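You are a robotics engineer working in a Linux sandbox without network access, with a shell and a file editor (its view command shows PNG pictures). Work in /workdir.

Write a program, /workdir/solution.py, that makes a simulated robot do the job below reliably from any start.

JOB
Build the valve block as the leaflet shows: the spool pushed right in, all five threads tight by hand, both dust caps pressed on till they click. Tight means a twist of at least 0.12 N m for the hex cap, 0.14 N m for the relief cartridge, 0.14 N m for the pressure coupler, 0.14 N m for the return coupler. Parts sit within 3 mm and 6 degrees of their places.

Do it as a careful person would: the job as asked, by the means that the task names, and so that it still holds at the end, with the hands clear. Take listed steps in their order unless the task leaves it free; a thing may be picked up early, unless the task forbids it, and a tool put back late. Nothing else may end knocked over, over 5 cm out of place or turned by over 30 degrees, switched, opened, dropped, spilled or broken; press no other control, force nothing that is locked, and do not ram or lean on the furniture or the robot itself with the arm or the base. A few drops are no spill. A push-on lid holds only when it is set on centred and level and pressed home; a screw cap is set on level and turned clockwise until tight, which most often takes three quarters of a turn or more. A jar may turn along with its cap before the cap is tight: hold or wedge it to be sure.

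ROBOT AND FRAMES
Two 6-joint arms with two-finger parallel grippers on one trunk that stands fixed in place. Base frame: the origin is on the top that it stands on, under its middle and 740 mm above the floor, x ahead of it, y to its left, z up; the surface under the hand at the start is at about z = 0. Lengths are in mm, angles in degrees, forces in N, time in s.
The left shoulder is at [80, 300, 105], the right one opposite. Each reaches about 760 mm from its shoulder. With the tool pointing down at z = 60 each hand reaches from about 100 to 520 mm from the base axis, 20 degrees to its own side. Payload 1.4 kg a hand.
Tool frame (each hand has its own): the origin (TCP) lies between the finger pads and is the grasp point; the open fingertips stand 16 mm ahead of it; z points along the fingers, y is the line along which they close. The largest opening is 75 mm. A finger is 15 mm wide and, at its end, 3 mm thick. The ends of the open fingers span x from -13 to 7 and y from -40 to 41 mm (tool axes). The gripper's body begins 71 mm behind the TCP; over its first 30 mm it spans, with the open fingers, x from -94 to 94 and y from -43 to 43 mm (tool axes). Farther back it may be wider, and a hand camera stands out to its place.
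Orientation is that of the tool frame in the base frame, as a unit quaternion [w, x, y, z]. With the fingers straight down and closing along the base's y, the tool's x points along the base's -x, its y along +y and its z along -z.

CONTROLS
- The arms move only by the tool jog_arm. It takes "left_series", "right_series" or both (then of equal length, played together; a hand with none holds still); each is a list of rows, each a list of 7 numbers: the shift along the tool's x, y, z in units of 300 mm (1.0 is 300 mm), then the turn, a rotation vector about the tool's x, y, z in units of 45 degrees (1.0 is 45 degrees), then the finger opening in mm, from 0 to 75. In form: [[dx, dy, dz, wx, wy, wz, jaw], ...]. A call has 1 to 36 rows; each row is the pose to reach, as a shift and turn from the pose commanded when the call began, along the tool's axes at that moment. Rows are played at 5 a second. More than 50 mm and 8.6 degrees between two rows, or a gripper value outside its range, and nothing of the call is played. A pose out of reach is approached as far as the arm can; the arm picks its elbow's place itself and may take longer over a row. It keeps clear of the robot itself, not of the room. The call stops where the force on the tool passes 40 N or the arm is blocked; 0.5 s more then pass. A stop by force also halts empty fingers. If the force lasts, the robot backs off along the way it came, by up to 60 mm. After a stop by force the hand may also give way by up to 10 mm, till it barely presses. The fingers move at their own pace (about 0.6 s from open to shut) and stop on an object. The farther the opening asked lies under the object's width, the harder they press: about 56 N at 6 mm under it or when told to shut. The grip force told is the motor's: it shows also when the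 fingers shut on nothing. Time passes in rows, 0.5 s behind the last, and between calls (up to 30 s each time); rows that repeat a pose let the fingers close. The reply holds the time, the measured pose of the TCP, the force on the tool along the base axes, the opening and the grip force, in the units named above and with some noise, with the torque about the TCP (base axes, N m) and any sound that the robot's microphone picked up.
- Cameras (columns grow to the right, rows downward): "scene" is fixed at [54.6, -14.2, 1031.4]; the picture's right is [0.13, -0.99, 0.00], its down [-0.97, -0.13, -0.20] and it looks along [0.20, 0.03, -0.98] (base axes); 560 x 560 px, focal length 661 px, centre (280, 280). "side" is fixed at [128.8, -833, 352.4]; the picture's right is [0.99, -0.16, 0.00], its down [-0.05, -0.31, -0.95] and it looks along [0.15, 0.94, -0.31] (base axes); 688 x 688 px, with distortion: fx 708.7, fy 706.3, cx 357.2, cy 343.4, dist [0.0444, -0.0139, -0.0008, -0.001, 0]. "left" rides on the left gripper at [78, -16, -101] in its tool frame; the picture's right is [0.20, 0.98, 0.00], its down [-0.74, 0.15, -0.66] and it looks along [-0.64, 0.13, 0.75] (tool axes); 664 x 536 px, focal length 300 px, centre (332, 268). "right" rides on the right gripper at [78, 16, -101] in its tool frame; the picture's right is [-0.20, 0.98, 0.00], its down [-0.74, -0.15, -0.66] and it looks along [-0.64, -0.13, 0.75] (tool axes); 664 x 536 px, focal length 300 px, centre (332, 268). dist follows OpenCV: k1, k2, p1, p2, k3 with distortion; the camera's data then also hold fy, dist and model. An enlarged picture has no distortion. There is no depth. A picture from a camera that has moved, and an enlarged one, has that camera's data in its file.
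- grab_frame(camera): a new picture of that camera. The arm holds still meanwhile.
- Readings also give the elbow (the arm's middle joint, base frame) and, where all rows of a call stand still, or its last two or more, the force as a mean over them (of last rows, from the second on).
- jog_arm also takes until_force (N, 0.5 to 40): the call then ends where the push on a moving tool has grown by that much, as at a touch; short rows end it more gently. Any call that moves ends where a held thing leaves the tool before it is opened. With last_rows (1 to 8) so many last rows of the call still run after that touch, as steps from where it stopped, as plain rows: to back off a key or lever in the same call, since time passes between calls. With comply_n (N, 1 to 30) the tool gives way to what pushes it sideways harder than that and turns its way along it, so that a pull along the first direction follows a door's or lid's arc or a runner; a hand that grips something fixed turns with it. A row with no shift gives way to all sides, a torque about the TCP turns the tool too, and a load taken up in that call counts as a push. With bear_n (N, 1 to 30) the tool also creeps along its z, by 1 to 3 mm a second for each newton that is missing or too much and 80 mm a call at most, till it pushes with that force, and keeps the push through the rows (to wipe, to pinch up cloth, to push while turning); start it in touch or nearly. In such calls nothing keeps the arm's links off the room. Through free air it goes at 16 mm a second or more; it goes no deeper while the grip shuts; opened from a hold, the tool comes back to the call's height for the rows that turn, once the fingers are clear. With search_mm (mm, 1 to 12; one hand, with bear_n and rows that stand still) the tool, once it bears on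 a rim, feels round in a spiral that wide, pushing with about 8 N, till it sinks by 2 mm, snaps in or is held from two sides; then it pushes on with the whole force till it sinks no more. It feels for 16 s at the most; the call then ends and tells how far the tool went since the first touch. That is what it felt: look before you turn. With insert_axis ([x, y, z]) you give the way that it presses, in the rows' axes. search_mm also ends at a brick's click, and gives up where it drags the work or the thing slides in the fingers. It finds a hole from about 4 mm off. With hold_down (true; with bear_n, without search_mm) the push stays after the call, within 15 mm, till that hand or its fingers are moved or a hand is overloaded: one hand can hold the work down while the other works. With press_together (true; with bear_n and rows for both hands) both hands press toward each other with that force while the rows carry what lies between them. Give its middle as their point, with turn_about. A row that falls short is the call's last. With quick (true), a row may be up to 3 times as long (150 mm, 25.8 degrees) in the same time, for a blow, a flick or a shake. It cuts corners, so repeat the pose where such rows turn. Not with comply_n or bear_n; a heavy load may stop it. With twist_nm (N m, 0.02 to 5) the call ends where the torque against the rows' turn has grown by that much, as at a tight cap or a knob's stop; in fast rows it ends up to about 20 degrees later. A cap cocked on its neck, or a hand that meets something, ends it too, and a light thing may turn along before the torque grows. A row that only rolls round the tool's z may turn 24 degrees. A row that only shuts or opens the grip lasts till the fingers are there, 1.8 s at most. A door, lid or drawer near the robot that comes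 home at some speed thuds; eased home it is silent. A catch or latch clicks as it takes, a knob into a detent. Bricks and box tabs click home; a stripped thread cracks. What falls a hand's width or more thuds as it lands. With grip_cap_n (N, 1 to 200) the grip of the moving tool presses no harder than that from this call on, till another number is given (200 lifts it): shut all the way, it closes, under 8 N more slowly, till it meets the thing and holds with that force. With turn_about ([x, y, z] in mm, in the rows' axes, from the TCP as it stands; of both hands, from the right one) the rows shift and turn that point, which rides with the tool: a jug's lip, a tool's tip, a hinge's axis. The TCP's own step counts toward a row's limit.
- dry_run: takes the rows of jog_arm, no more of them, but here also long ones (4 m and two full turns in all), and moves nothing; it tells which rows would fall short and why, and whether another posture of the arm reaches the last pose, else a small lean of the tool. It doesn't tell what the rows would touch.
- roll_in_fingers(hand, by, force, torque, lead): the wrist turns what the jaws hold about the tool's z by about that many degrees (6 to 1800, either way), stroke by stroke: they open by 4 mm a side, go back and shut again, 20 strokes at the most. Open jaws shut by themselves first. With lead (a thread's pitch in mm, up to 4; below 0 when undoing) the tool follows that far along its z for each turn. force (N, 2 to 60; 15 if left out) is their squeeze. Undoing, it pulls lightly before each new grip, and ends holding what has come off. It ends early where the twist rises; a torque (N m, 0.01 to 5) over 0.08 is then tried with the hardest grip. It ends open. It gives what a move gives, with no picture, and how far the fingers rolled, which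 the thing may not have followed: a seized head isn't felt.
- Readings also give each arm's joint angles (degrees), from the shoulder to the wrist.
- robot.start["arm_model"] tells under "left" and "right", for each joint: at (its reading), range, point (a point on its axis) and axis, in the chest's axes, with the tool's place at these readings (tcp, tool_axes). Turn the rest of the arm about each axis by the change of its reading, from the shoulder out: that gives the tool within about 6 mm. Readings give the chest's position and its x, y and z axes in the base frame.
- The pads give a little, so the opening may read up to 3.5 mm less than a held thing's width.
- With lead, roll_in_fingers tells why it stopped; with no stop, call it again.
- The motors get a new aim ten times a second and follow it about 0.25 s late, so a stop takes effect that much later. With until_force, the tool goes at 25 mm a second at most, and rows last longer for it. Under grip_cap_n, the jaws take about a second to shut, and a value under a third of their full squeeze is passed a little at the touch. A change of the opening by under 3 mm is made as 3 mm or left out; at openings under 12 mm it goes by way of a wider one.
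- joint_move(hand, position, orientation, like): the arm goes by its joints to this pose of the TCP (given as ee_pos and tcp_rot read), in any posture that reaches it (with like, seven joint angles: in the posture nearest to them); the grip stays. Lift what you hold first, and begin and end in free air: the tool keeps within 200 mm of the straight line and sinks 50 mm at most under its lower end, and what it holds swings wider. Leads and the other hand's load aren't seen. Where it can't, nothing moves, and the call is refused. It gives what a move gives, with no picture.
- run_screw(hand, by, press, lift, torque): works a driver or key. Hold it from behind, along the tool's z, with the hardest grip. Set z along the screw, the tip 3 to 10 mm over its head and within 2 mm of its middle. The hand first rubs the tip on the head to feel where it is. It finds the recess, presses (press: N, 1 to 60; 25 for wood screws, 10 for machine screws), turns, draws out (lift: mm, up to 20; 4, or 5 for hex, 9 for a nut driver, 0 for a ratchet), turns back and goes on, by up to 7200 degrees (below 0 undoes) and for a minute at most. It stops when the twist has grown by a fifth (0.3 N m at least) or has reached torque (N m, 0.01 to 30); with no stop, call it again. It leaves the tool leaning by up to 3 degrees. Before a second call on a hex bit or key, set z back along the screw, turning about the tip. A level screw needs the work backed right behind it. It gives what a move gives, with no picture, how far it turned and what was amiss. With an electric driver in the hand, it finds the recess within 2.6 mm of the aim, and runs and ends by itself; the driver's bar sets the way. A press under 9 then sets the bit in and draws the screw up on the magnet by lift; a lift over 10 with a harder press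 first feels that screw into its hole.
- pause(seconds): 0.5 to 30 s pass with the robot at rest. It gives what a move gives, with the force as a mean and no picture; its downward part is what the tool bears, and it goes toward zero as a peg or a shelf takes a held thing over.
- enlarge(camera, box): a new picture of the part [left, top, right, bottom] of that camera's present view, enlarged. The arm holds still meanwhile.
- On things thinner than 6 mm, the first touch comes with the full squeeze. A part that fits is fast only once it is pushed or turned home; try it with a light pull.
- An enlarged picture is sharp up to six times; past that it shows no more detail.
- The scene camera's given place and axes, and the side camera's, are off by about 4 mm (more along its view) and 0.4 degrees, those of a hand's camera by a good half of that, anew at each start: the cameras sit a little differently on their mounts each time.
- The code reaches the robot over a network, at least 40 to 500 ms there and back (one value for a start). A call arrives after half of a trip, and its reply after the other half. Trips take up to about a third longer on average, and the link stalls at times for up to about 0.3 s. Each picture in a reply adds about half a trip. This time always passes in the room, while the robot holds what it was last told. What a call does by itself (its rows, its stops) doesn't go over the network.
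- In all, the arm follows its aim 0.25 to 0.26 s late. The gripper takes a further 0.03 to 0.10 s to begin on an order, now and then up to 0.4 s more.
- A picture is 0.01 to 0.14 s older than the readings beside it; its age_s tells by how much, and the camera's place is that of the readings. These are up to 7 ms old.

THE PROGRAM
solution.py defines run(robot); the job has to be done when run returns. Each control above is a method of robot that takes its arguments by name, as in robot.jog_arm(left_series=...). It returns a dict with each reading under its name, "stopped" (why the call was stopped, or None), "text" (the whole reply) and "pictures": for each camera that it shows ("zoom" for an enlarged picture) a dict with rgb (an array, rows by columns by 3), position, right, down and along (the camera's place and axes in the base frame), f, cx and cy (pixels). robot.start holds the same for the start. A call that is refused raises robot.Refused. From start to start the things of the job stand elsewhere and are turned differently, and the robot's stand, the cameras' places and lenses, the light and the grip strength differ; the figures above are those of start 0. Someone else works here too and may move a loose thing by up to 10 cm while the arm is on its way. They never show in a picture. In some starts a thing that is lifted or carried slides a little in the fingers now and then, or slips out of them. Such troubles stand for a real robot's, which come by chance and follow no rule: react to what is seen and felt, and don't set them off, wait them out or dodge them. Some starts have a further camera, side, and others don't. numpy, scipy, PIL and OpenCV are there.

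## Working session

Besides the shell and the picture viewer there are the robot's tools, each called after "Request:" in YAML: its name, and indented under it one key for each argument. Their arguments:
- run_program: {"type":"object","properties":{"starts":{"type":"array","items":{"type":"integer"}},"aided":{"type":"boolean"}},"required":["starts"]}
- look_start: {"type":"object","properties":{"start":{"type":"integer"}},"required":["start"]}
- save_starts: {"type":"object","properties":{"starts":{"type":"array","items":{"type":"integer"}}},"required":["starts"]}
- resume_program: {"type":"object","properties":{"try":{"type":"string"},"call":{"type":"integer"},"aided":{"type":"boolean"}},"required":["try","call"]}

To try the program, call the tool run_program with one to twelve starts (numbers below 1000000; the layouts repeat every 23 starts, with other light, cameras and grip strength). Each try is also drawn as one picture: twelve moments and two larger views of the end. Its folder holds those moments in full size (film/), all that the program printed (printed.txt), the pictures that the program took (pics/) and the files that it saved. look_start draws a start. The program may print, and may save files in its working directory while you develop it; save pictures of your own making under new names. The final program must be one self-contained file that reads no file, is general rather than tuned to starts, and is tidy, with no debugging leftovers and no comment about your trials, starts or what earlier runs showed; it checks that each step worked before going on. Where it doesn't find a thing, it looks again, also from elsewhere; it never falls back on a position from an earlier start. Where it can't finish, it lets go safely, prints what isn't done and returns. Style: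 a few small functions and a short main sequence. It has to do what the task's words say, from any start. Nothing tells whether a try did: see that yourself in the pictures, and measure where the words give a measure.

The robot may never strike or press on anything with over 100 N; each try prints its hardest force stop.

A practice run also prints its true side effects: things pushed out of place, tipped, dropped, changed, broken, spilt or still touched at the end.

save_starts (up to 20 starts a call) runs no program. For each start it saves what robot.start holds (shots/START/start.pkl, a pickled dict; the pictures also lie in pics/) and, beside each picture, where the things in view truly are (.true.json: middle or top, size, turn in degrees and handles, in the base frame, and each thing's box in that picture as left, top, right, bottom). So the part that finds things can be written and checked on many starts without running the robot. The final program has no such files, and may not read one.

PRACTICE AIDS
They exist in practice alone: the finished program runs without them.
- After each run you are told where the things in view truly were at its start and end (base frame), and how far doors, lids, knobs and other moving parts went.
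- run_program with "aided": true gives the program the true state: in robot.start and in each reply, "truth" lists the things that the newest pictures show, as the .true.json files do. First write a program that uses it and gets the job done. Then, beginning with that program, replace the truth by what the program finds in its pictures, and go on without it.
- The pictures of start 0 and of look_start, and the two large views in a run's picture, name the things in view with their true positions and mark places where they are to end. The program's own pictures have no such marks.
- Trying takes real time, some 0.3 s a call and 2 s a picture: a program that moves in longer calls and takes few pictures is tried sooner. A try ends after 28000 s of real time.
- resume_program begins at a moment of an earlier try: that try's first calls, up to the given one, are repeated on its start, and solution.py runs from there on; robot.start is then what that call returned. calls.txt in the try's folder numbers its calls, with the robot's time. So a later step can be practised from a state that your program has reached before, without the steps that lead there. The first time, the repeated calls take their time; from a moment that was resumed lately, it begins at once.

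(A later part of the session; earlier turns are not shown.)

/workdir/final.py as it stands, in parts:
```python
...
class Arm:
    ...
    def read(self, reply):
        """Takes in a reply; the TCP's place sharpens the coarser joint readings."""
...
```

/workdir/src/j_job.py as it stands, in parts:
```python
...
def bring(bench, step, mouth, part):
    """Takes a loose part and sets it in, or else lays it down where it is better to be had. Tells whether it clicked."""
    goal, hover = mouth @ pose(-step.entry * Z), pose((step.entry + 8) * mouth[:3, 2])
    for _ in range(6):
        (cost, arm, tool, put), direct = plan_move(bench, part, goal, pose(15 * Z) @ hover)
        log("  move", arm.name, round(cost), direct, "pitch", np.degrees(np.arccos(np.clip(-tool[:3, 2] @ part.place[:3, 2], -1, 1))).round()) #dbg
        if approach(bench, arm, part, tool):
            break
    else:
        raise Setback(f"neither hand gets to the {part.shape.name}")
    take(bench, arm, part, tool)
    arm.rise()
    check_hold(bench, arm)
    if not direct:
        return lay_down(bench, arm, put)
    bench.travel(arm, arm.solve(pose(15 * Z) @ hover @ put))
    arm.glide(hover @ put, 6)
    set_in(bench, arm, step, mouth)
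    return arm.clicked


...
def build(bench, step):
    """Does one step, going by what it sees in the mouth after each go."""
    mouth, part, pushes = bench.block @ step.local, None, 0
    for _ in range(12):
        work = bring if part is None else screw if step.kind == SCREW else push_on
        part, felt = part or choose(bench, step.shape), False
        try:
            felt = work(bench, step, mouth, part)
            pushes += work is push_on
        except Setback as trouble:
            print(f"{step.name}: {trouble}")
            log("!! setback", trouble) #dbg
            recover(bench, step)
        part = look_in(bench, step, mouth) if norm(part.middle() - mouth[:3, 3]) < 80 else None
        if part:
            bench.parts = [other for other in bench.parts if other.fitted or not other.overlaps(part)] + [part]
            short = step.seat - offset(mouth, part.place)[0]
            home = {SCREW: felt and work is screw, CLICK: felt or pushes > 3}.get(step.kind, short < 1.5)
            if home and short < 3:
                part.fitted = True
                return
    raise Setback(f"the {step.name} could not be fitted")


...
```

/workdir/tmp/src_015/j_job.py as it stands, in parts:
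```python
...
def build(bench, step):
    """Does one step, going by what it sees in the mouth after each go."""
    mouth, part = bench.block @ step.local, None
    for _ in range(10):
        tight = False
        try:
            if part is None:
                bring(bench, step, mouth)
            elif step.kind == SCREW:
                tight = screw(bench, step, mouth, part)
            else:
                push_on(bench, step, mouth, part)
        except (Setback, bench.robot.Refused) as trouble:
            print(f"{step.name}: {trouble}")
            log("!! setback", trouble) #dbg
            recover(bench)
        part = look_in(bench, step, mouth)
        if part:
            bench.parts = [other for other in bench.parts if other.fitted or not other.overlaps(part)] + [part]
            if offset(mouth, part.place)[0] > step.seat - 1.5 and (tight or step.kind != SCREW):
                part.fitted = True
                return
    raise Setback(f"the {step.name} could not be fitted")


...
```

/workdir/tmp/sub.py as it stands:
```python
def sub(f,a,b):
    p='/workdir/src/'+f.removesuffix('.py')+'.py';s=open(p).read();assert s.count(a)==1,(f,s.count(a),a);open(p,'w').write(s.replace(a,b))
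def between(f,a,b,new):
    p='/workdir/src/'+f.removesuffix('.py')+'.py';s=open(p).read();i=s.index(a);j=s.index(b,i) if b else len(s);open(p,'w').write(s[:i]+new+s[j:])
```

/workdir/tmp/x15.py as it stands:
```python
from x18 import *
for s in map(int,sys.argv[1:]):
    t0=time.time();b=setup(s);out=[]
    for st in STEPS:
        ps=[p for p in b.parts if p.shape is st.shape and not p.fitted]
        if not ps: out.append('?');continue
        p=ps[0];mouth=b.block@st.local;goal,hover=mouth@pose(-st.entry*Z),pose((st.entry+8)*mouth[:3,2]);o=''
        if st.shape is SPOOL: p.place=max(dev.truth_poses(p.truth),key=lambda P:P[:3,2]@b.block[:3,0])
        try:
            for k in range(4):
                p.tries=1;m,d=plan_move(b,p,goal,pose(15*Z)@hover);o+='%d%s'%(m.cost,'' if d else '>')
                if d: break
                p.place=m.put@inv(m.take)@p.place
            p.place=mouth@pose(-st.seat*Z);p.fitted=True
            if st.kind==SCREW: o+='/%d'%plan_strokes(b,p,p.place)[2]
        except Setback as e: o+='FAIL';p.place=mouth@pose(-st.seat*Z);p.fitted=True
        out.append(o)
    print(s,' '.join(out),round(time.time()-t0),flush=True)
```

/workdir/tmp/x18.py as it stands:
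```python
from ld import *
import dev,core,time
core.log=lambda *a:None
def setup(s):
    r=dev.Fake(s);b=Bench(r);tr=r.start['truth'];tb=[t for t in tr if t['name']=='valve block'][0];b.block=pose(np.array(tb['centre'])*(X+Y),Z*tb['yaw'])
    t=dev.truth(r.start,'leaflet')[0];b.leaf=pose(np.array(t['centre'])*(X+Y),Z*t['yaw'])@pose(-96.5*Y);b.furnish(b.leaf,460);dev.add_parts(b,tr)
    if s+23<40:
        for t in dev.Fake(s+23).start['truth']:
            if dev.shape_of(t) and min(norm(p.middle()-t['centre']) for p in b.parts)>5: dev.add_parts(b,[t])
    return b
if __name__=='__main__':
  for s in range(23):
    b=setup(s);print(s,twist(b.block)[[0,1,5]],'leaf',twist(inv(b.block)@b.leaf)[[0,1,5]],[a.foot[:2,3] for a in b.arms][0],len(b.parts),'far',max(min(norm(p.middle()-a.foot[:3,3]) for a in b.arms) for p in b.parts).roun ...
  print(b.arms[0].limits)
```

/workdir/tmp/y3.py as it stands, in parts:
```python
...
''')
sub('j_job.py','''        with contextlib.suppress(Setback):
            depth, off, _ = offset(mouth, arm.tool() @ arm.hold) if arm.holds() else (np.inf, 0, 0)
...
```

```bash
cd /workdir; cat src/a_geometry.py src/b_picture.py; sed -n 60,107p src/f_block.py; cat src/g_parts.py
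```

```text
import collections
import contextlib
import functools
import itertools
import re

import cv2
import numpy as np
from scipy.optimize import least_squares
from scipy.spatial import ConvexHull
from scipy.spatial.transform import Rotation

X, Y, Z = np.eye(3)
RANDOM = np.random.default_rng(0)


class Setback(Exception):
    """A step did not work out and has to be looked at again."""


# ---------------------------------------------------------------- geometry (mm, degrees)

def pose(shift=(0, 0, 0), turn=(0, 0, 0)):
    """4x4 poses from shifts and rotation vectors; both may be stacks."""
    turn = np.radians(turn)
    angle = np.linalg.norm(turn, axis=-1)[..., None, None] / np.pi
    skew = np.cross(np.eye(3), turn[..., None, :])
    out = np.zeros(np.broadcast_shapes(np.shape(shift), turn.shape)[:-1] + (4, 4))
    out[..., :3, :3] = np.eye(3) + np.sinc(angle) * skew + np.sinc(angle / 2) ** 2 / 2 * skew @ skew
    out[..., :3, 3] = shift
    out[..., 3, 3] = 1
    return out


def spin(axis, angles):
    return pose(turn=np.multiply.outer(angles, axis))


def inv(a):
    return np.linalg.inv(a)


def twist(a):
    """Shift and rotation vector of a pose, or of each in a list."""
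    return np.concatenate([a[..., :3, 3], Rotation.from_matrix(a[..., :3, :3]).as_rotvec(degrees=True)], -1)


def carry(a, points):
    """Points (n, 3) given in the frames a, in the frame that a is given in."""
    return points @ np.swapaxes(a[..., :3, :3], -1, -2) + a[..., None, :3, 3]


def norm(v):
    return np.linalg.norm(v, axis=-1)


def unit(v):
    return v / (norm(v)[..., None] + 1e-9)


def between(a, b, n):
    """n poses on the straight way from a (left out) to b."""
    share = np.arange(1, n + 1)[:, None] / n
    out = pose(turn=share * twist(b @ inv(a))[3:]) @ a
    out[:, :3, 3] = a[:3, 3] + share * (b[:3, 3] - a[:3, 3])
    return out


def align(a, b):
    """The pose a, moved onto b's origin and swung the shortest way onto its z axis."""
    cross = np.cross(a[:3, 2], b[:3, 2])
    swing = unit(cross) * np.degrees(np.arctan2(norm(cross), a[:3, 2] @ b[:3, 2]))
    return pose(b[:3, 3], swing) @ pose(-a[:3, 3]) @ a


def solid(place, size, rounding=0.0):
    """A box about the frame's origin, with its upright edges rounded."""
    return inv(place), np.array(size) / 2, rounding


def cage(low, high):
    """Points along the edges of a box."""
    grid = np.array(list(itertools.product(*(np.linspace(a, b, (b - a) // 22 + 2) for a, b in zip(low, high)))))
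    return grid[((grid == low) | (grid == high)).sum(1) > 1]


def distance(points, solids):
    """Signed distance from points (..., 3) to the nearest of the solids."""
    nearest = np.full(points.shape[:-1], 1e3)
    for to_local, half, rounding in solids:
        p = np.abs(points @ to_local[:3, :3].T + to_local[:3, 3]) - half
        x, y, z = p[..., 0] + rounding, p[..., 1] + rounding, p[..., 2]
        side = np.hypot(np.maximum(x, 0), np.maximum(y, 0)) + np.minimum(np.maximum(x, y), 0) - rounding
        gap = np.hypot(np.maximum(side, 0), np.maximum(z, 0)) + np.minimum(np.maximum(side, z), 0)
        nearest = np.minimum(nearest, gap)
    return nearest


# ---------------------------------------------------------------- pictures

class Picture:
    """An image and the camera that took it."""

    def __init__(self, data, camera=None, screens=()):
        self.rgb, self.screens = data["rgb"].astype(np.float32), screens
        self.size = np.array(self.rgb.shape[1::-1])
        self.focal = np.array([data["f"], data.get("fy", data["f"])])
        self.centre = np.array([data["cx"], data["cy"]]) - 0.5
        self.camera = pose(data["position"]) if camera is None else camera
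        if camera is None:
            self.camera[:3, :3] = Rotation.from_matrix(np.c_[data["right"], data["down"], data["along"]]).as_matrix()

    def project(self, points):
        local = (points - self.camera[:3, 3]) @ self.camera[:3, :3]
        return local[..., :2] / np.maximum(local[..., 2:], 1e-3) * self.focal + self.centre

    def shows(self, pixels, border=2):
        return ((pixels > border) & (pixels < self.size - 1 - border)).all(-1)

    def hides(self, points):
        """Which points lie behind one of the screens: convex bodies, given by their planes."""
        eye, hidden = self.camera[:3, 3], np.zeros(len(points), bool)
        for planes in self.screens:
            start, rate = planes[:, :3] @ eye + planes[:, 3] - 0.7, (points - eye) @ planes[:, :3].T
            cross = -start / np.where(rate == 0, 1e-9, rate)
            hidden |= np.where(rate < 0, cross, 0).max(1) < np.where(rate >= 0, cross, 1).min(1)
        return hidden

    def box(self, point, width):
        """The part of this view that holds so many mm about a point."""
        depth = (point - self.camera[:3, 3]) @ self.camera[:3, 2]
        half = self.size / 2 * np.clip(width * self.focal[1] / max(depth, 1) / self.size[1], 1 / 6, 1)
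        middle = np.clip(self.project(point), half, self.size - half)
        return np.clip(np.r_[middle - half, middle + half].round(), 0, np.tile(self.size, 2)).astype(int).tolist()


def sample(image, pixels):
    """Interpolates an image at pixels (..., 2)."""
    flat = np.clip(pixels, -1, 5000).reshape(-1, 2).astype(np.float32)
    rows = np.resize(flat, (len(flat) // 1024 + 1, 1024, 2))
    values = cv2.remap(image, rows, None, cv2.INTER_LINEAR, borderMode=cv2.BORDER_REPLICATE)
    return values.reshape(-1, *image.shape[2:])[:len(flat)].reshape(pixels.shape[:-1] + image.shape[2:])


def blur(image, sigma):
    return cv2.GaussianBlur(image, (0, 0), sigma)


def peak(profiles):
    """Place (between samples) and height of the highest point in each row; height 0 at the row's ends."""
    best = profiles[:, 1:-1].argmax(1) + 1
    before, top, after = (profiles[np.arange(len(best)), best + k] for k in (-1, 0, 1))
    place = best + np.clip((before - after) / (before - 2 * top + after - 1e-6) / 2, -0.5, 0.5)
    return place, top * (top >= np.maximum(before, after))


def crosswise(picture, points, tangents):
    """Pixels of points on curves, and the unit normals of these curves in the picture."""
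    pixels = picture.project(points)
    return pixels, unit(picture.project(points + 0.05 * tangents) - pixels)[..., ::-1] * [-1, 1]


def pull(picture, place, points, normals):
    """How many pixels points of a thing move along their normals for each twist of its frame."""
    moved = picture.project(carry(place @ pose(np.eye(6)[:, :3] * 0.01, np.eye(6)[:, 3:] * 0.01), points))
    return ((moved - picture.project(carry(place, points))) * normals).sum(-1).T / 0.01


    axis = np.arange(-span, span + 1, cell)
    grid = np.stack(np.meshgrid(axis, axis, [BLOCK[2]]), -1)[:, :, 0]
    pixels = picture.project(carry(around, grid))
    rgb = sample(blur(picture.rgb, 0.8), pixels)
    plan = block_channels(rgb) / (blur(rgb.mean(-1), 6)[..., None] + 30)
    plan = (plan - blur(plan, 3)) * picture.shows(pixels)[..., None]
    best = (0, around)
    for turn in turns:
        local = carry(spin(Z, -turn), np.stack(np.meshgrid(*[np.arange(-90, 91, cell)] * 2, [0]), -1)[:, :, 0])[..., :2]
        pattern = (np.abs(local) < BLOCK[:2] / 2).all(-1)[..., None] * np.array([0.6, 0.1, -0.1])
        for x, y, radius in PORTS.values():
            pattern[norm(local - (x, y)) < radius, 0] = 0
        for port, colour in zip(RINGS, ((0.2, 0.9, -0.9), (0.2, -0.1, 0.7))):
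            pattern[np.abs(norm(local - PORTS[port][:2]) - RINGS[port]) < 1.5] = colour
        pattern = blur(pattern.astype(np.float32), 0.8)
        pattern -= blur(pattern, 3)
        mask = (np.abs(local) < BLOCK[:2] / 2 + 2).all(-1).astype(np.float32)
        energy = cv2.matchTemplate((blur(plan, 0.6) ** 2).sum(-1), mask, cv2.TM_CCORR) + 1
        pattern *= mask[..., None]
        match = cv2.matchTemplate(blur(plan, 0.6), pattern, cv2.TM_CCORR) / np.sqrt(energy * (pattern ** 2).sum())
        _, score, _, (col, row) = cv2.minMaxLoc(match)
        if score > best[0]:
            best = score, around @ pose((axis[col] + 90, axis[row] + 90, 0), Z * turn)
    return best


def spot_leaflet(pictures, block):
    """Finds the foot of the leaflet behind the block: a bright sheet with darker things around it."""
    share = np.linspace(-0.47, 0.47, 20)[:, None]
    sides = [((out / 2 + share * along + Z / 2) * LEAFLET, out) for out, along in ((X, Z), (-X, Z), (Z, X), (-Z, X))]
    images = [blur(np.log(picture.rgb[..., 0] + 20), 1.5) for picture in pictures]

    def contrast(feet, band):
        for picture, image in zip(pictures, images):
            inner, outer = (picture.project(carry(feet @ LEAN, np.vstack([rim + way * out for rim, out in sides])))
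                            for way in (-band, band))
            yield ((sample(image, inner) - sample(image, outer)).clip(-0.4, 0.4) * picture.shows(outer)).mean(1)

    best, spread = np.array([0, 200, 0]), np.array([80, 40, 10])
    for batches, band in (8, 12), (2, 8), (1, 5), (1, 4):
        tries = best + spread * RANDOM.normal(size=(1500 * batches, 3))
        feet = block @ pose(tries * (X + Y), tries * Z)
        score = np.concatenate([sum(contrast(batch, band)) for batch in np.split(feet, batches)])
        best, spread = tries[score.argmax()], spread / 3
    log("leaflet", best, score.max()) #dbg
    return feet[score.argmax()]


# ---------------------------------------------------------------- seeing the parts

def grain(image):
    """The direction of an image's edges as doubled angles; faint edges count nearly as much as strong ones."""
    slope = cv2.Sobel(image, cv2.CV_32F, 1, 0) + 1j * cv2.Sobel(image, cv2.CV_32F, 0, 1)
    energy = (np.abs(slope) ** 2).sum(-1)
    field = (slope ** 2).sum(-1) / (energy + 12 * np.quantile(energy, 0.3) + 1e-6)
    return np.dstack([field.real, field.imag]).astype(np.float32)


def doubled(normals):
    return np.stack([normals[..., 0] ** 2 - normals[..., 1] ** 2, 2 * normals[..., 0] * normals[..., 1]], -1)


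def outline(picture, shape, place):
    """Points and tangents, in its own frame, of a part's edges that show in a picture."""
    points, tangents = shape.edges((inv(place) @ picture.camera)[:3, 3])
    shown = picture.shows(picture.project(carry(place, points))) & ~picture.hides(carry(place, points))
    return points[shown], tangents[shown]


def agreement(picture, field, places, points, tangents):
    """How well (0 to 1) a part's edges at these places run with a picture's grain."""
    turned = tangents @ np.swapaxes(places[..., :3, :3], -1, -2)
    pixels, across = crosswise(picture, carry(places, points), turned)
    return np.maximum((sample(field, pixels) * doubled(across)).sum(-1), 0) @ norm(tangents) / max(norm(tangents).sum(), 40)


def fit_part(picture, shape, guess, spread, axes=np.eye(4), wide=False):
    """Fits a part's pose to a picture. spread: how far its middle may be off, as a twist in these axes.

    A wide fit starts from the best of many guesses. Returns the pose, and how well its edges are met."""
    middle, prior = pose(shape.middle(guess), twist(axes)[3:]), np.array(spread, float) ** -2
    scale = picture.focal[0] / norm(middle[:3, 3] - picture.camera[:3, 3])
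    image = blur(np.sqrt(picture.rgb), max(0.1 * scale, 0.8))
    field, steps = grain(image), np.linspace(-2, 2, 41)

    def refine(frame, inner):
        for reach in np.geomspace(1.5, 0.3, 6):
            place = frame @ inner
            points, tangents = outline(picture, shape, place)
            pixels, across = crosswise(picture, carry(place, points), tangents @ place[:3, :3].T)
            lines = pixels[:, None] + reach * scale * steps[:, None] * across[:, None]
            change = norm(sample(image, lines + across[:, None]) - sample(image, lines - across[:, None]))
            crest = np.pad((change[:, 1:-1] >= change[:, 2:]) & (change[:, 1:-1] >= change[:, :-2]), ((0, 0), (1, 1)))
            merit = crest * change ** 2 / (change ** 2 + 0.3 ** 2) * np.exp(-steps ** 2 / 2)
            slopes, misses = pull(picture, frame, carry(inner, points), across) / scale, reach * steps[merit.argmax(1)]
            step = np.zeros(6)
            for _ in range(5):
                weights = merit.max(1) / ((reach / 3) ** 2 + (misses - slopes @ step) ** 2) / 15
                step = np.linalg.solve(slopes.T * weights @ slopes + np.diag(prior),
                                       slopes.T @ (weights * misses) - prior * twist(inv(middle) @ frame))
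            frame = frame @ pose(step[:3], step[3:])
        met = agreement(picture, field, frame @ inner, *outline(picture, shape, frame @ inner))
        return met - 0.003 * prior @ twist(inv(middle) @ frame) ** 2, frame, inner

    fits = []
    for roll in (0, 20, 40) if wide and shape.form.any() else (0,):
        inner = inv(middle) @ guess @ spin(Z, roll)
        fits.append(refine(middle, inner))
        if wide:
            tries = RANDOM.normal(0, spread, (2000, 6))
            frames = middle @ pose(tries[:, :3], tries[:, 3:])
            edges = (some[::2] for some in outline(picture, shape, middle @ inner))
            merits = agreement(picture, blur(field, 0.3 * scale), frames @ inner, *edges)
            fits += [refine(frame, inner) for frame in frames[np.argsort(-merits)[:2]]]
    if wide:
        _, frame, inner = max(fits, key=lambda fit: fit[0])
        fits += [refine(pose(shift * unit(frame[:3, 3] - picture.camera[:3, 3])) @ frame, inner) for shift in (-4, 4)]
    met, frame, inner = max(fits, key=lambda fit: fit[0])
    return frame @ inner, met


def tints(rgb, usual):
    """How well each pixel goes with each finish; usual is the bench's brightness."""
    red, green, blue = np.moveaxis(np.log(rgb + 10), -1, 0)
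    redness, blueness = red - green, blue - green
    grey = np.exp(-(redness / 0.35) ** 2 - (blueness / 0.2) ** 2)
    shade = np.log(usual + 10) - green
    black = np.maximum(grey * np.minimum(1 + 3 * shade, 1), 2.5 * shade - 1.2 - 5 * np.maximum(blueness, 0))
    return np.dstack([grey, black, -5 * blueness - 0.75, -2.5 * blueness - 1, 3 * redness - 0.6, 5 * blueness - 0.5]).clip(0, 1)


class Overhead(Picture):
    """The surroundings of a point as the same camera would see them looking straight down, cell mm a pixel.

    Its maps tell how well each pixel goes with each finish, and with edges in eight directions."""

    def __init__(self, picture, point, span, cell):
        eye, axis = picture.camera[:3, 3], np.arange(-span, span, cell / 2)
        smooth = blur(picture.rgb, max(0.3 * cell * picture.focal[0] / norm(eye - point), 0.7))
        rgb = sample(smooth, picture.project(point + axis[:, None] * X - axis[:, None, None] * Y))
        cx, cy = (span + (eye - point)[:2] * (1, -1)) / cell + 0.5
        super().__init__({"rgb": rgb[::2, ::2], "f": (eye - point)[2] / cell, "cx": cx, "cy": cy}, pose(eye, X * 180))
        edges = grain(np.sqrt(rgb)) @ doubled(spin(Z, np.arange(8) * 22.5)[:, :2, 0]).T
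        maps = np.dstack([tints(rgb, np.median(picture.rgb[::8, ::8, 1])), np.maximum(edges, 0.35 * edges)])
        self.maps, self.cell = np.moveaxis(blur(maps.astype(np.float32), 0.8)[::2, ::2], -1, 0).copy(), cell

    def match(self, shape, place, reach=0):
        """The best match of a part within so many mm of a place, and where it lies; large parts count more."""
        n, sight = int(reach / self.cell), unit((self.camera[:3, 3] - shape.middle(place)) @ place[:3, :3])
        points, tangents, skin, finishes, around = shape.aspect(*(sight * (6 if n else 500)).round())
        windows = np.lib.stride_tricks.sliding_window_view(self.maps, (2 * n + 1,) * 2, (1, 2))

        def gather(points, channels):
            cols, rows = (self.project(carry(place, points)) - n).round().astype(int).clip(0, windows.shape[1] - 1).T
            return windows[channels, rows, cols]

        runs = (self.project(carry(place, points + tangents)) - self.project(carry(place, points))) * self.cell
        channels = 6 + (np.arctan2(runs[:, 0], -runs[:, 1]) / np.pi * 8).round().astype(int) % 8
        lengths = np.maximum(norm(runs), 1.1).astype(np.float32)
        edges = np.tensordot(lengths, gather(points, channels), 1) / np.sqrt(150 * lengths.sum())
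        rarity = 1 / (np.bincount(finishes)[finishes] + np.float32(15))
        inside = np.tensordot((rarity / rarity.sum()).astype(np.float32), gather(skin, finishes), 1)
        outside = gather(around, np.bincount(finishes).argmax()).mean(0)
        unusual = place[2, 2] < -0.9 or 0.8 < place[2, 2] < 0.93
        score = edges * inside * (1 - 0.8 * outside) * (0.8 if unusual else 1)
        row, col = np.unravel_index(score.argmax(), score.shape)
        return score.max(), pose(((col - n) * self.cell, (n - row) * self.cell, 0)) @ place


def guess_parts(picture, point, shapes, reach, cell):
    """Ways in which a part of one of these shapes may rest near a point, the likeliest first."""
    plan, guesses = Overhead(picture, point + 10 * Z, reach + 60, cell), []
    for shape in shapes:
        rim = int((60 - shape.length / 2) / cell)
        if plan.maps[int(shape.finish.max()), rim:-rim, rim:-rim].max() > 0.4:
            for tilt in shape.rests:
                for yaw in np.arange(0, 360 if tilt % 180 else 60 if shape.flats else 1, min(10, 500 / shape.length) * cell):
                    guesses.append(Part(shape, *plan.match(shape, pose(point) @ shape.resting(tilt, yaw), reach)[::-1]))
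    return sorted(guesses, key=lambda part: -part.score)


def recognise(picture, point, shapes):
    """The part that a close picture shows at a point of its support."""
    rivals, fine = [], Overhead(picture, point + 10 * Z, 75, 0.5)

    def refined(guess, wide):
        place, met = fit_part(picture, guess.shape, guess.place, (2, 2, 2, 4, 4, 6), wide=wide)
        return Part(guess.shape, place, fine.match(guess.shape, place)[0], met)

    for part in guess_parts(picture, point, shapes, 16, 1):
        alike = [other.place[:3, 2] @ part.place[:3, 2] for other in rivals if other.shape is part.shape]
        if len(rivals) < 9 and len(alike) < 6 and max(alike, default=0) < 0.9:
            rivals.append(part)
    rivals = sorted((refined(part, False) for part in rivals), key=lambda part: -part.score)
    rivals += [refined(part, True) for part in rivals[:2] if part.score > 0.18 and rivals[0].trust() < 1]
    log("    rivals", [(p.shape.name[:4], int(np.degrees(np.arccos(p.place[2, 2]))), round(float(p.score), 2), round(float(p.trust()), 2)) for p in sorted(rivals, key=lambda p: -p.score)[:3]]) #dbg
    return max(rivals, key=lambda part: part.score, default=Part(POPPET, pose(point), 0))
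```

```bash
cd /workdir/tmp; export OMP_NUM_THREADS=1 OPENBLAS_NUM_THREADS=1; (timeout 560 python3 x15.py 0 1 2 3 4 5 6 7 8 9 10 > a.txt 2>&1 &) ; timeout 560 python3 x15.py 11 12 13 14 16 17 18 19 20 21 22 > b.txt 2>&1; sleep 5; cat a.txt b.txt
```

```text
0 19 24 20 94>58 22/180 4/180 26/180 26 47/180 23/160 9 6 29
1 18 22 19 20 1/180 4/180 31/180 26 23/180 36/160 9 6 13
2 19 18 18 48>18 0/180 14/180 41/180 21 23/180 56/180 9 15 28
3 18 23 18 95>60 1/180 3/180 60>24/180 26 43/180 27/160 7 23 31
4 18 20 18 24 26/180 108>15/180 44/180 29 46>22/180 35/180 7 6 52
5 22 25 22 18 5/180 6/180 20/180 43 106>25/180 27/180 9 18 52
6 45 50 32 24 21/180 21/180 36/180 51 48>23/180 44/180 6 6 12
7 25 25 23 24 26/180 7/180 72>24/180 43 55>20/180 61/180 6 6 22
8 22 21 21 19 5/180 7/180 27/180 43 45/180 104>23/180 7 19 51
9 22 21 20 23 6/180 6/180 48/180 43 23/180 21/180 8 18 13
10 92>53 20 44 27 22/180 4/180 39/180 26 22/180 38/160 9 8 26
11 22 18 20 18 5/180 3/180 31/180 43 32/180 26/180 6 17 11
12 18 21 18 20 5/180 5/180 55>21/180 26 45>21/180 21/160 7 6 28
13 20 20 18 21 0/180 4/180 102>44>23/180 26 29/180 24/160 20 7 58
14 19 18 20 20 0/180 2/180 102>20/180 21 41>20/180 52/180 9 6 44
16 21 18 18 18 3/180 0/180 64/180 19 97>24/180 23/180 6 6 46
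17 28 ? 20 21 3/180 4/180 46>25/180 26 22/180 41>20/160 9 6 29
18 112>24 26 42 19 14/180 8/180 40>20/180 48 69>25/180 105>35/180 6 31 123
19 29 18 39 19 0/180 1/180 44>22/180 29 97>41>20/180 83>43/180 55 6 49
20 18 90>53 55 18 2/180 1/180 46>21/180 21 53>20/180 25/180 23 47>6 44
21 18 22 18 46 3/180 4/180 105>24/180 50 98>46>25/180 47/180 36 ? 64
22 18 24 18 18 0/180 1/180 20/180 21 103>41>20/180 58>20/180 23 13 48
```

```bash
cd /workdir; cat build.py; python3 build.py final; cmp solution.py final.py && wc -l solution.py; grep -n -E "#dbg|log\(|snap|dev_|open\(|pickle|truth|import time" solution.py; head -30 solution.py; python3 - <<'E'
import ast,builtins,symtable
src=open('/workdir/solution.py').read()
top=symtable.symtable(src,'s','exec')
defined={s.get_name() for s in top.get_symbols() if s.is_assigned() or s.is_imported() or s.is_namespace()}
used=set()
def walk(t):
    for s in t.get_symbols():
        if s.is_referenced() and (s.is_global() or t is top): used.add(s.get_name())
        if t.get_type()=='function' and s.is_local() and not s.is_referenced() and not s.is_parameter() and s.get_name()!='_' and not any(s.get_name() in [x.get_name() for x in c.get_symbols()] for c in t.get_children()): print('unused local',t.get_name(),s.get_name())
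    for c in t.get_children(): walk(c)
walk(top)
print('undefined',used-defined-set(dir(builtins)));print('unused',defined-used)
print('longest',max(map(len,src.splitlines())))
tree=ast.parse(src)
attrs={n.attr for n in ast.walk(tree) if isinstance(n,ast.Attribute) and isinstance(n.ctx,ast.Load)}
for c in tree.body:
    if isinstance(c,ast.ClassDef):
        print(c.name,[f.name for f in c.body if isinstance(f,ast.FunctionDef) and f.name not in attrs and not f.name.startswith('__')])
E
sed -n '/^def screw/,/^def lies/p;/^def run/,$p' solution.py
```

```text
import sys,glob
parts=sorted(glob.glob('/workdir/src/*.py'))
dev=''.join(open(p).read() for p in parts)
open('/workdir/core.py','w').write(dev)
final=''.join(l for p in parts if 'z_dev' not in p for l in open(p) if not l.rstrip().endswith('#dbg'))
open('/workdir/final.py','w').write(final)
if len(sys.argv)>1: open('/workdir/solution.py','w').write(final if sys.argv[1]=='final' else dev)
1688 solution.py
314:        self.clicked |= any("heard" in line and "snap" in line for line in reply["text"].splitlines())
743:    images = [blur(np.log(picture.rgb[..., 0] + 20), 1.5) for picture in pictures]
835:    red, green, blue = np.moveaxis(np.log(rgb + 10), -1, 0)
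838:    shade = np.log(usual + 10) - green
import collections
import contextlib
import functools
import itertools
import re

import cv2
import numpy as np
from scipy.optimize import least_squares
from scipy.spatial import ConvexHull
from scipy.spatial.transform import Rotation

X, Y, Z = np.eye(3)
RANDOM = np.random.default_rng(0)


class Setback(Exception):
    """A step did not work out and has to be looked at again."""


# ---------------------------------------------------------------- geometry (mm, degrees)

def pose(shift=(0, 0, 0), turn=(0, 0, 0)):
    """4x4 poses from shifts and rotation vectors; both may be stacks."""
    turn = np.radians(turn)
    angle = np.linalg.norm(turn, axis=-1)[..., None, None] / np.pi
    skew = np.cross(np.eye(3), turn[..., None, :])
    out = np.zeros(np.broadcast_shapes(np.shape(shift), turn.shape)[:-1] + (4, 4))
    out[..., :3, :3] = np.eye(3) + np.sinc(angle) * skew + np.sinc(angle / 2) ** 2 / 2 * skew @ skew
    out[..., :3, 3] = shift
unused local __init__ finish
unused local __init__ form
unused local block_edges channel
unused local block_edges middle
unused local spot_leaflet share
unused local spot_leaflet contrast
unused local genexpr way
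unused local plan_move place
unused local bring cost
unused local screw stalls
undefined set()
unused {'run'}
longest 131
Setback []
Picture []
Arm []
Shape []
Part []
Overhead []
Bench []
Step []
def screw(bench, step, mouth, part):
    """Turns a part down stroke by stroke. Tells whether it has taken the full twist."""
    frame, depth = align(part.place, mouth), min(offset(mouth, part.place)[0], step.seat)
    arm, grasp, span = plan_strokes(bench, part, frame @ pose(-step.seat * Z))
    opening = 2 * step.shape.widest + 8

    def tools(angles, press=0.0):
        return frame @ pose(-(depth + press) * Z) @ spin(Z, -np.array(angles, float)) @ grasp

    def angle():
        return span / 2 - twist(inv(frame) @ arm.tool() @ inv(spin(Z, -span / 2) @ grasp))[5]

    def turn(to, pace=7.4, press=0.0, **options):
        angles = np.linspace(angle(), to, int(abs(to - angle()) / pace) + 2)[1:]
        return arm.follow(arm.solve(tools(angles, press)), **options)

    def stalls():
        before = angle()
        return turn(before + 15, 1, twist_nm=TWIST) and angle() < before + 7

    arm.grip(opening)
    bench.travel(arm, arm.solve(tools(0, -12)))
    bench.register(arm, mouth[:3, 3])
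    arm.glide(tools(0), 6)
    arm.settle(tools(0), 1, weights=(1, 1, 0.5))
    tight = False
    for _ in range(int((step.seat - depth) / PITCH * 360 / span) + 6):
        arm.grip(0, 20)
        if not step.shape.girth - 4 < arm.width < opening - 4:
            break
        stopped = turn(span, press=1.7, twist_nm=0.06)
        depth = min(depth + PITCH * angle() / 360, step.seat)
        if stopped:
            if angle() > max(span - 50, 50):
                arm.let_go(opening)
                turn(angle() - 60 if step.shape.flats else 0)
            arm.grip(0, 200)
            tight = all([stalls() for _ in range(4)][2:])
        if tight:
            break
        arm.let_go(opening)
        turn(0)
    arm.let_go(opening)
    arm.rise()
    return tight


def lies_inside(bench, step, mouth):
def run(robot):
    bench, todo = Bench(robot), list(STEPS)
    try:
        find_station(bench)
        survey(bench, KIT, bench.block[:3, 3], NEAR)
        while todo:
            build(bench, todo[0])
            todo.pop(0)
    except (Setback, robot.Refused) as trouble:
        print(f"Giving up: {trouble}. Not done: {', '.join(step.name for step in todo)}.")
    for arm in bench.arms:
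        with contextlib.suppress(Setback):
            bench.park(arm)
```

```bash
cd /workdir/tmp; cat > y4.py <<'E'
from sub import sub
sub('j_job.py','(cost, arm, tool, put), direct','(_, arm, tool, put), direct')
sub('j_job.py','arm.name, round(cost), direct','arm.name, round(_), direct')
sub('j_job.py','''        except Setback as trouble:
            print(f"{step.name}''','''        except (Setback, bench.robot.Refused) as trouble:
            print(f"{step.name}''')
E
python3 y4.py; cd ..; python3 build.py final; python3 -c "import solution; print(solution.run)"; md5sum solution.py; cp solution.py tmp/final_1010.py
```

```text
<function run at 0x7f52bbfd2c00>
a07c9b9188ab30d8d5c6621c604f9201  solution.py
```

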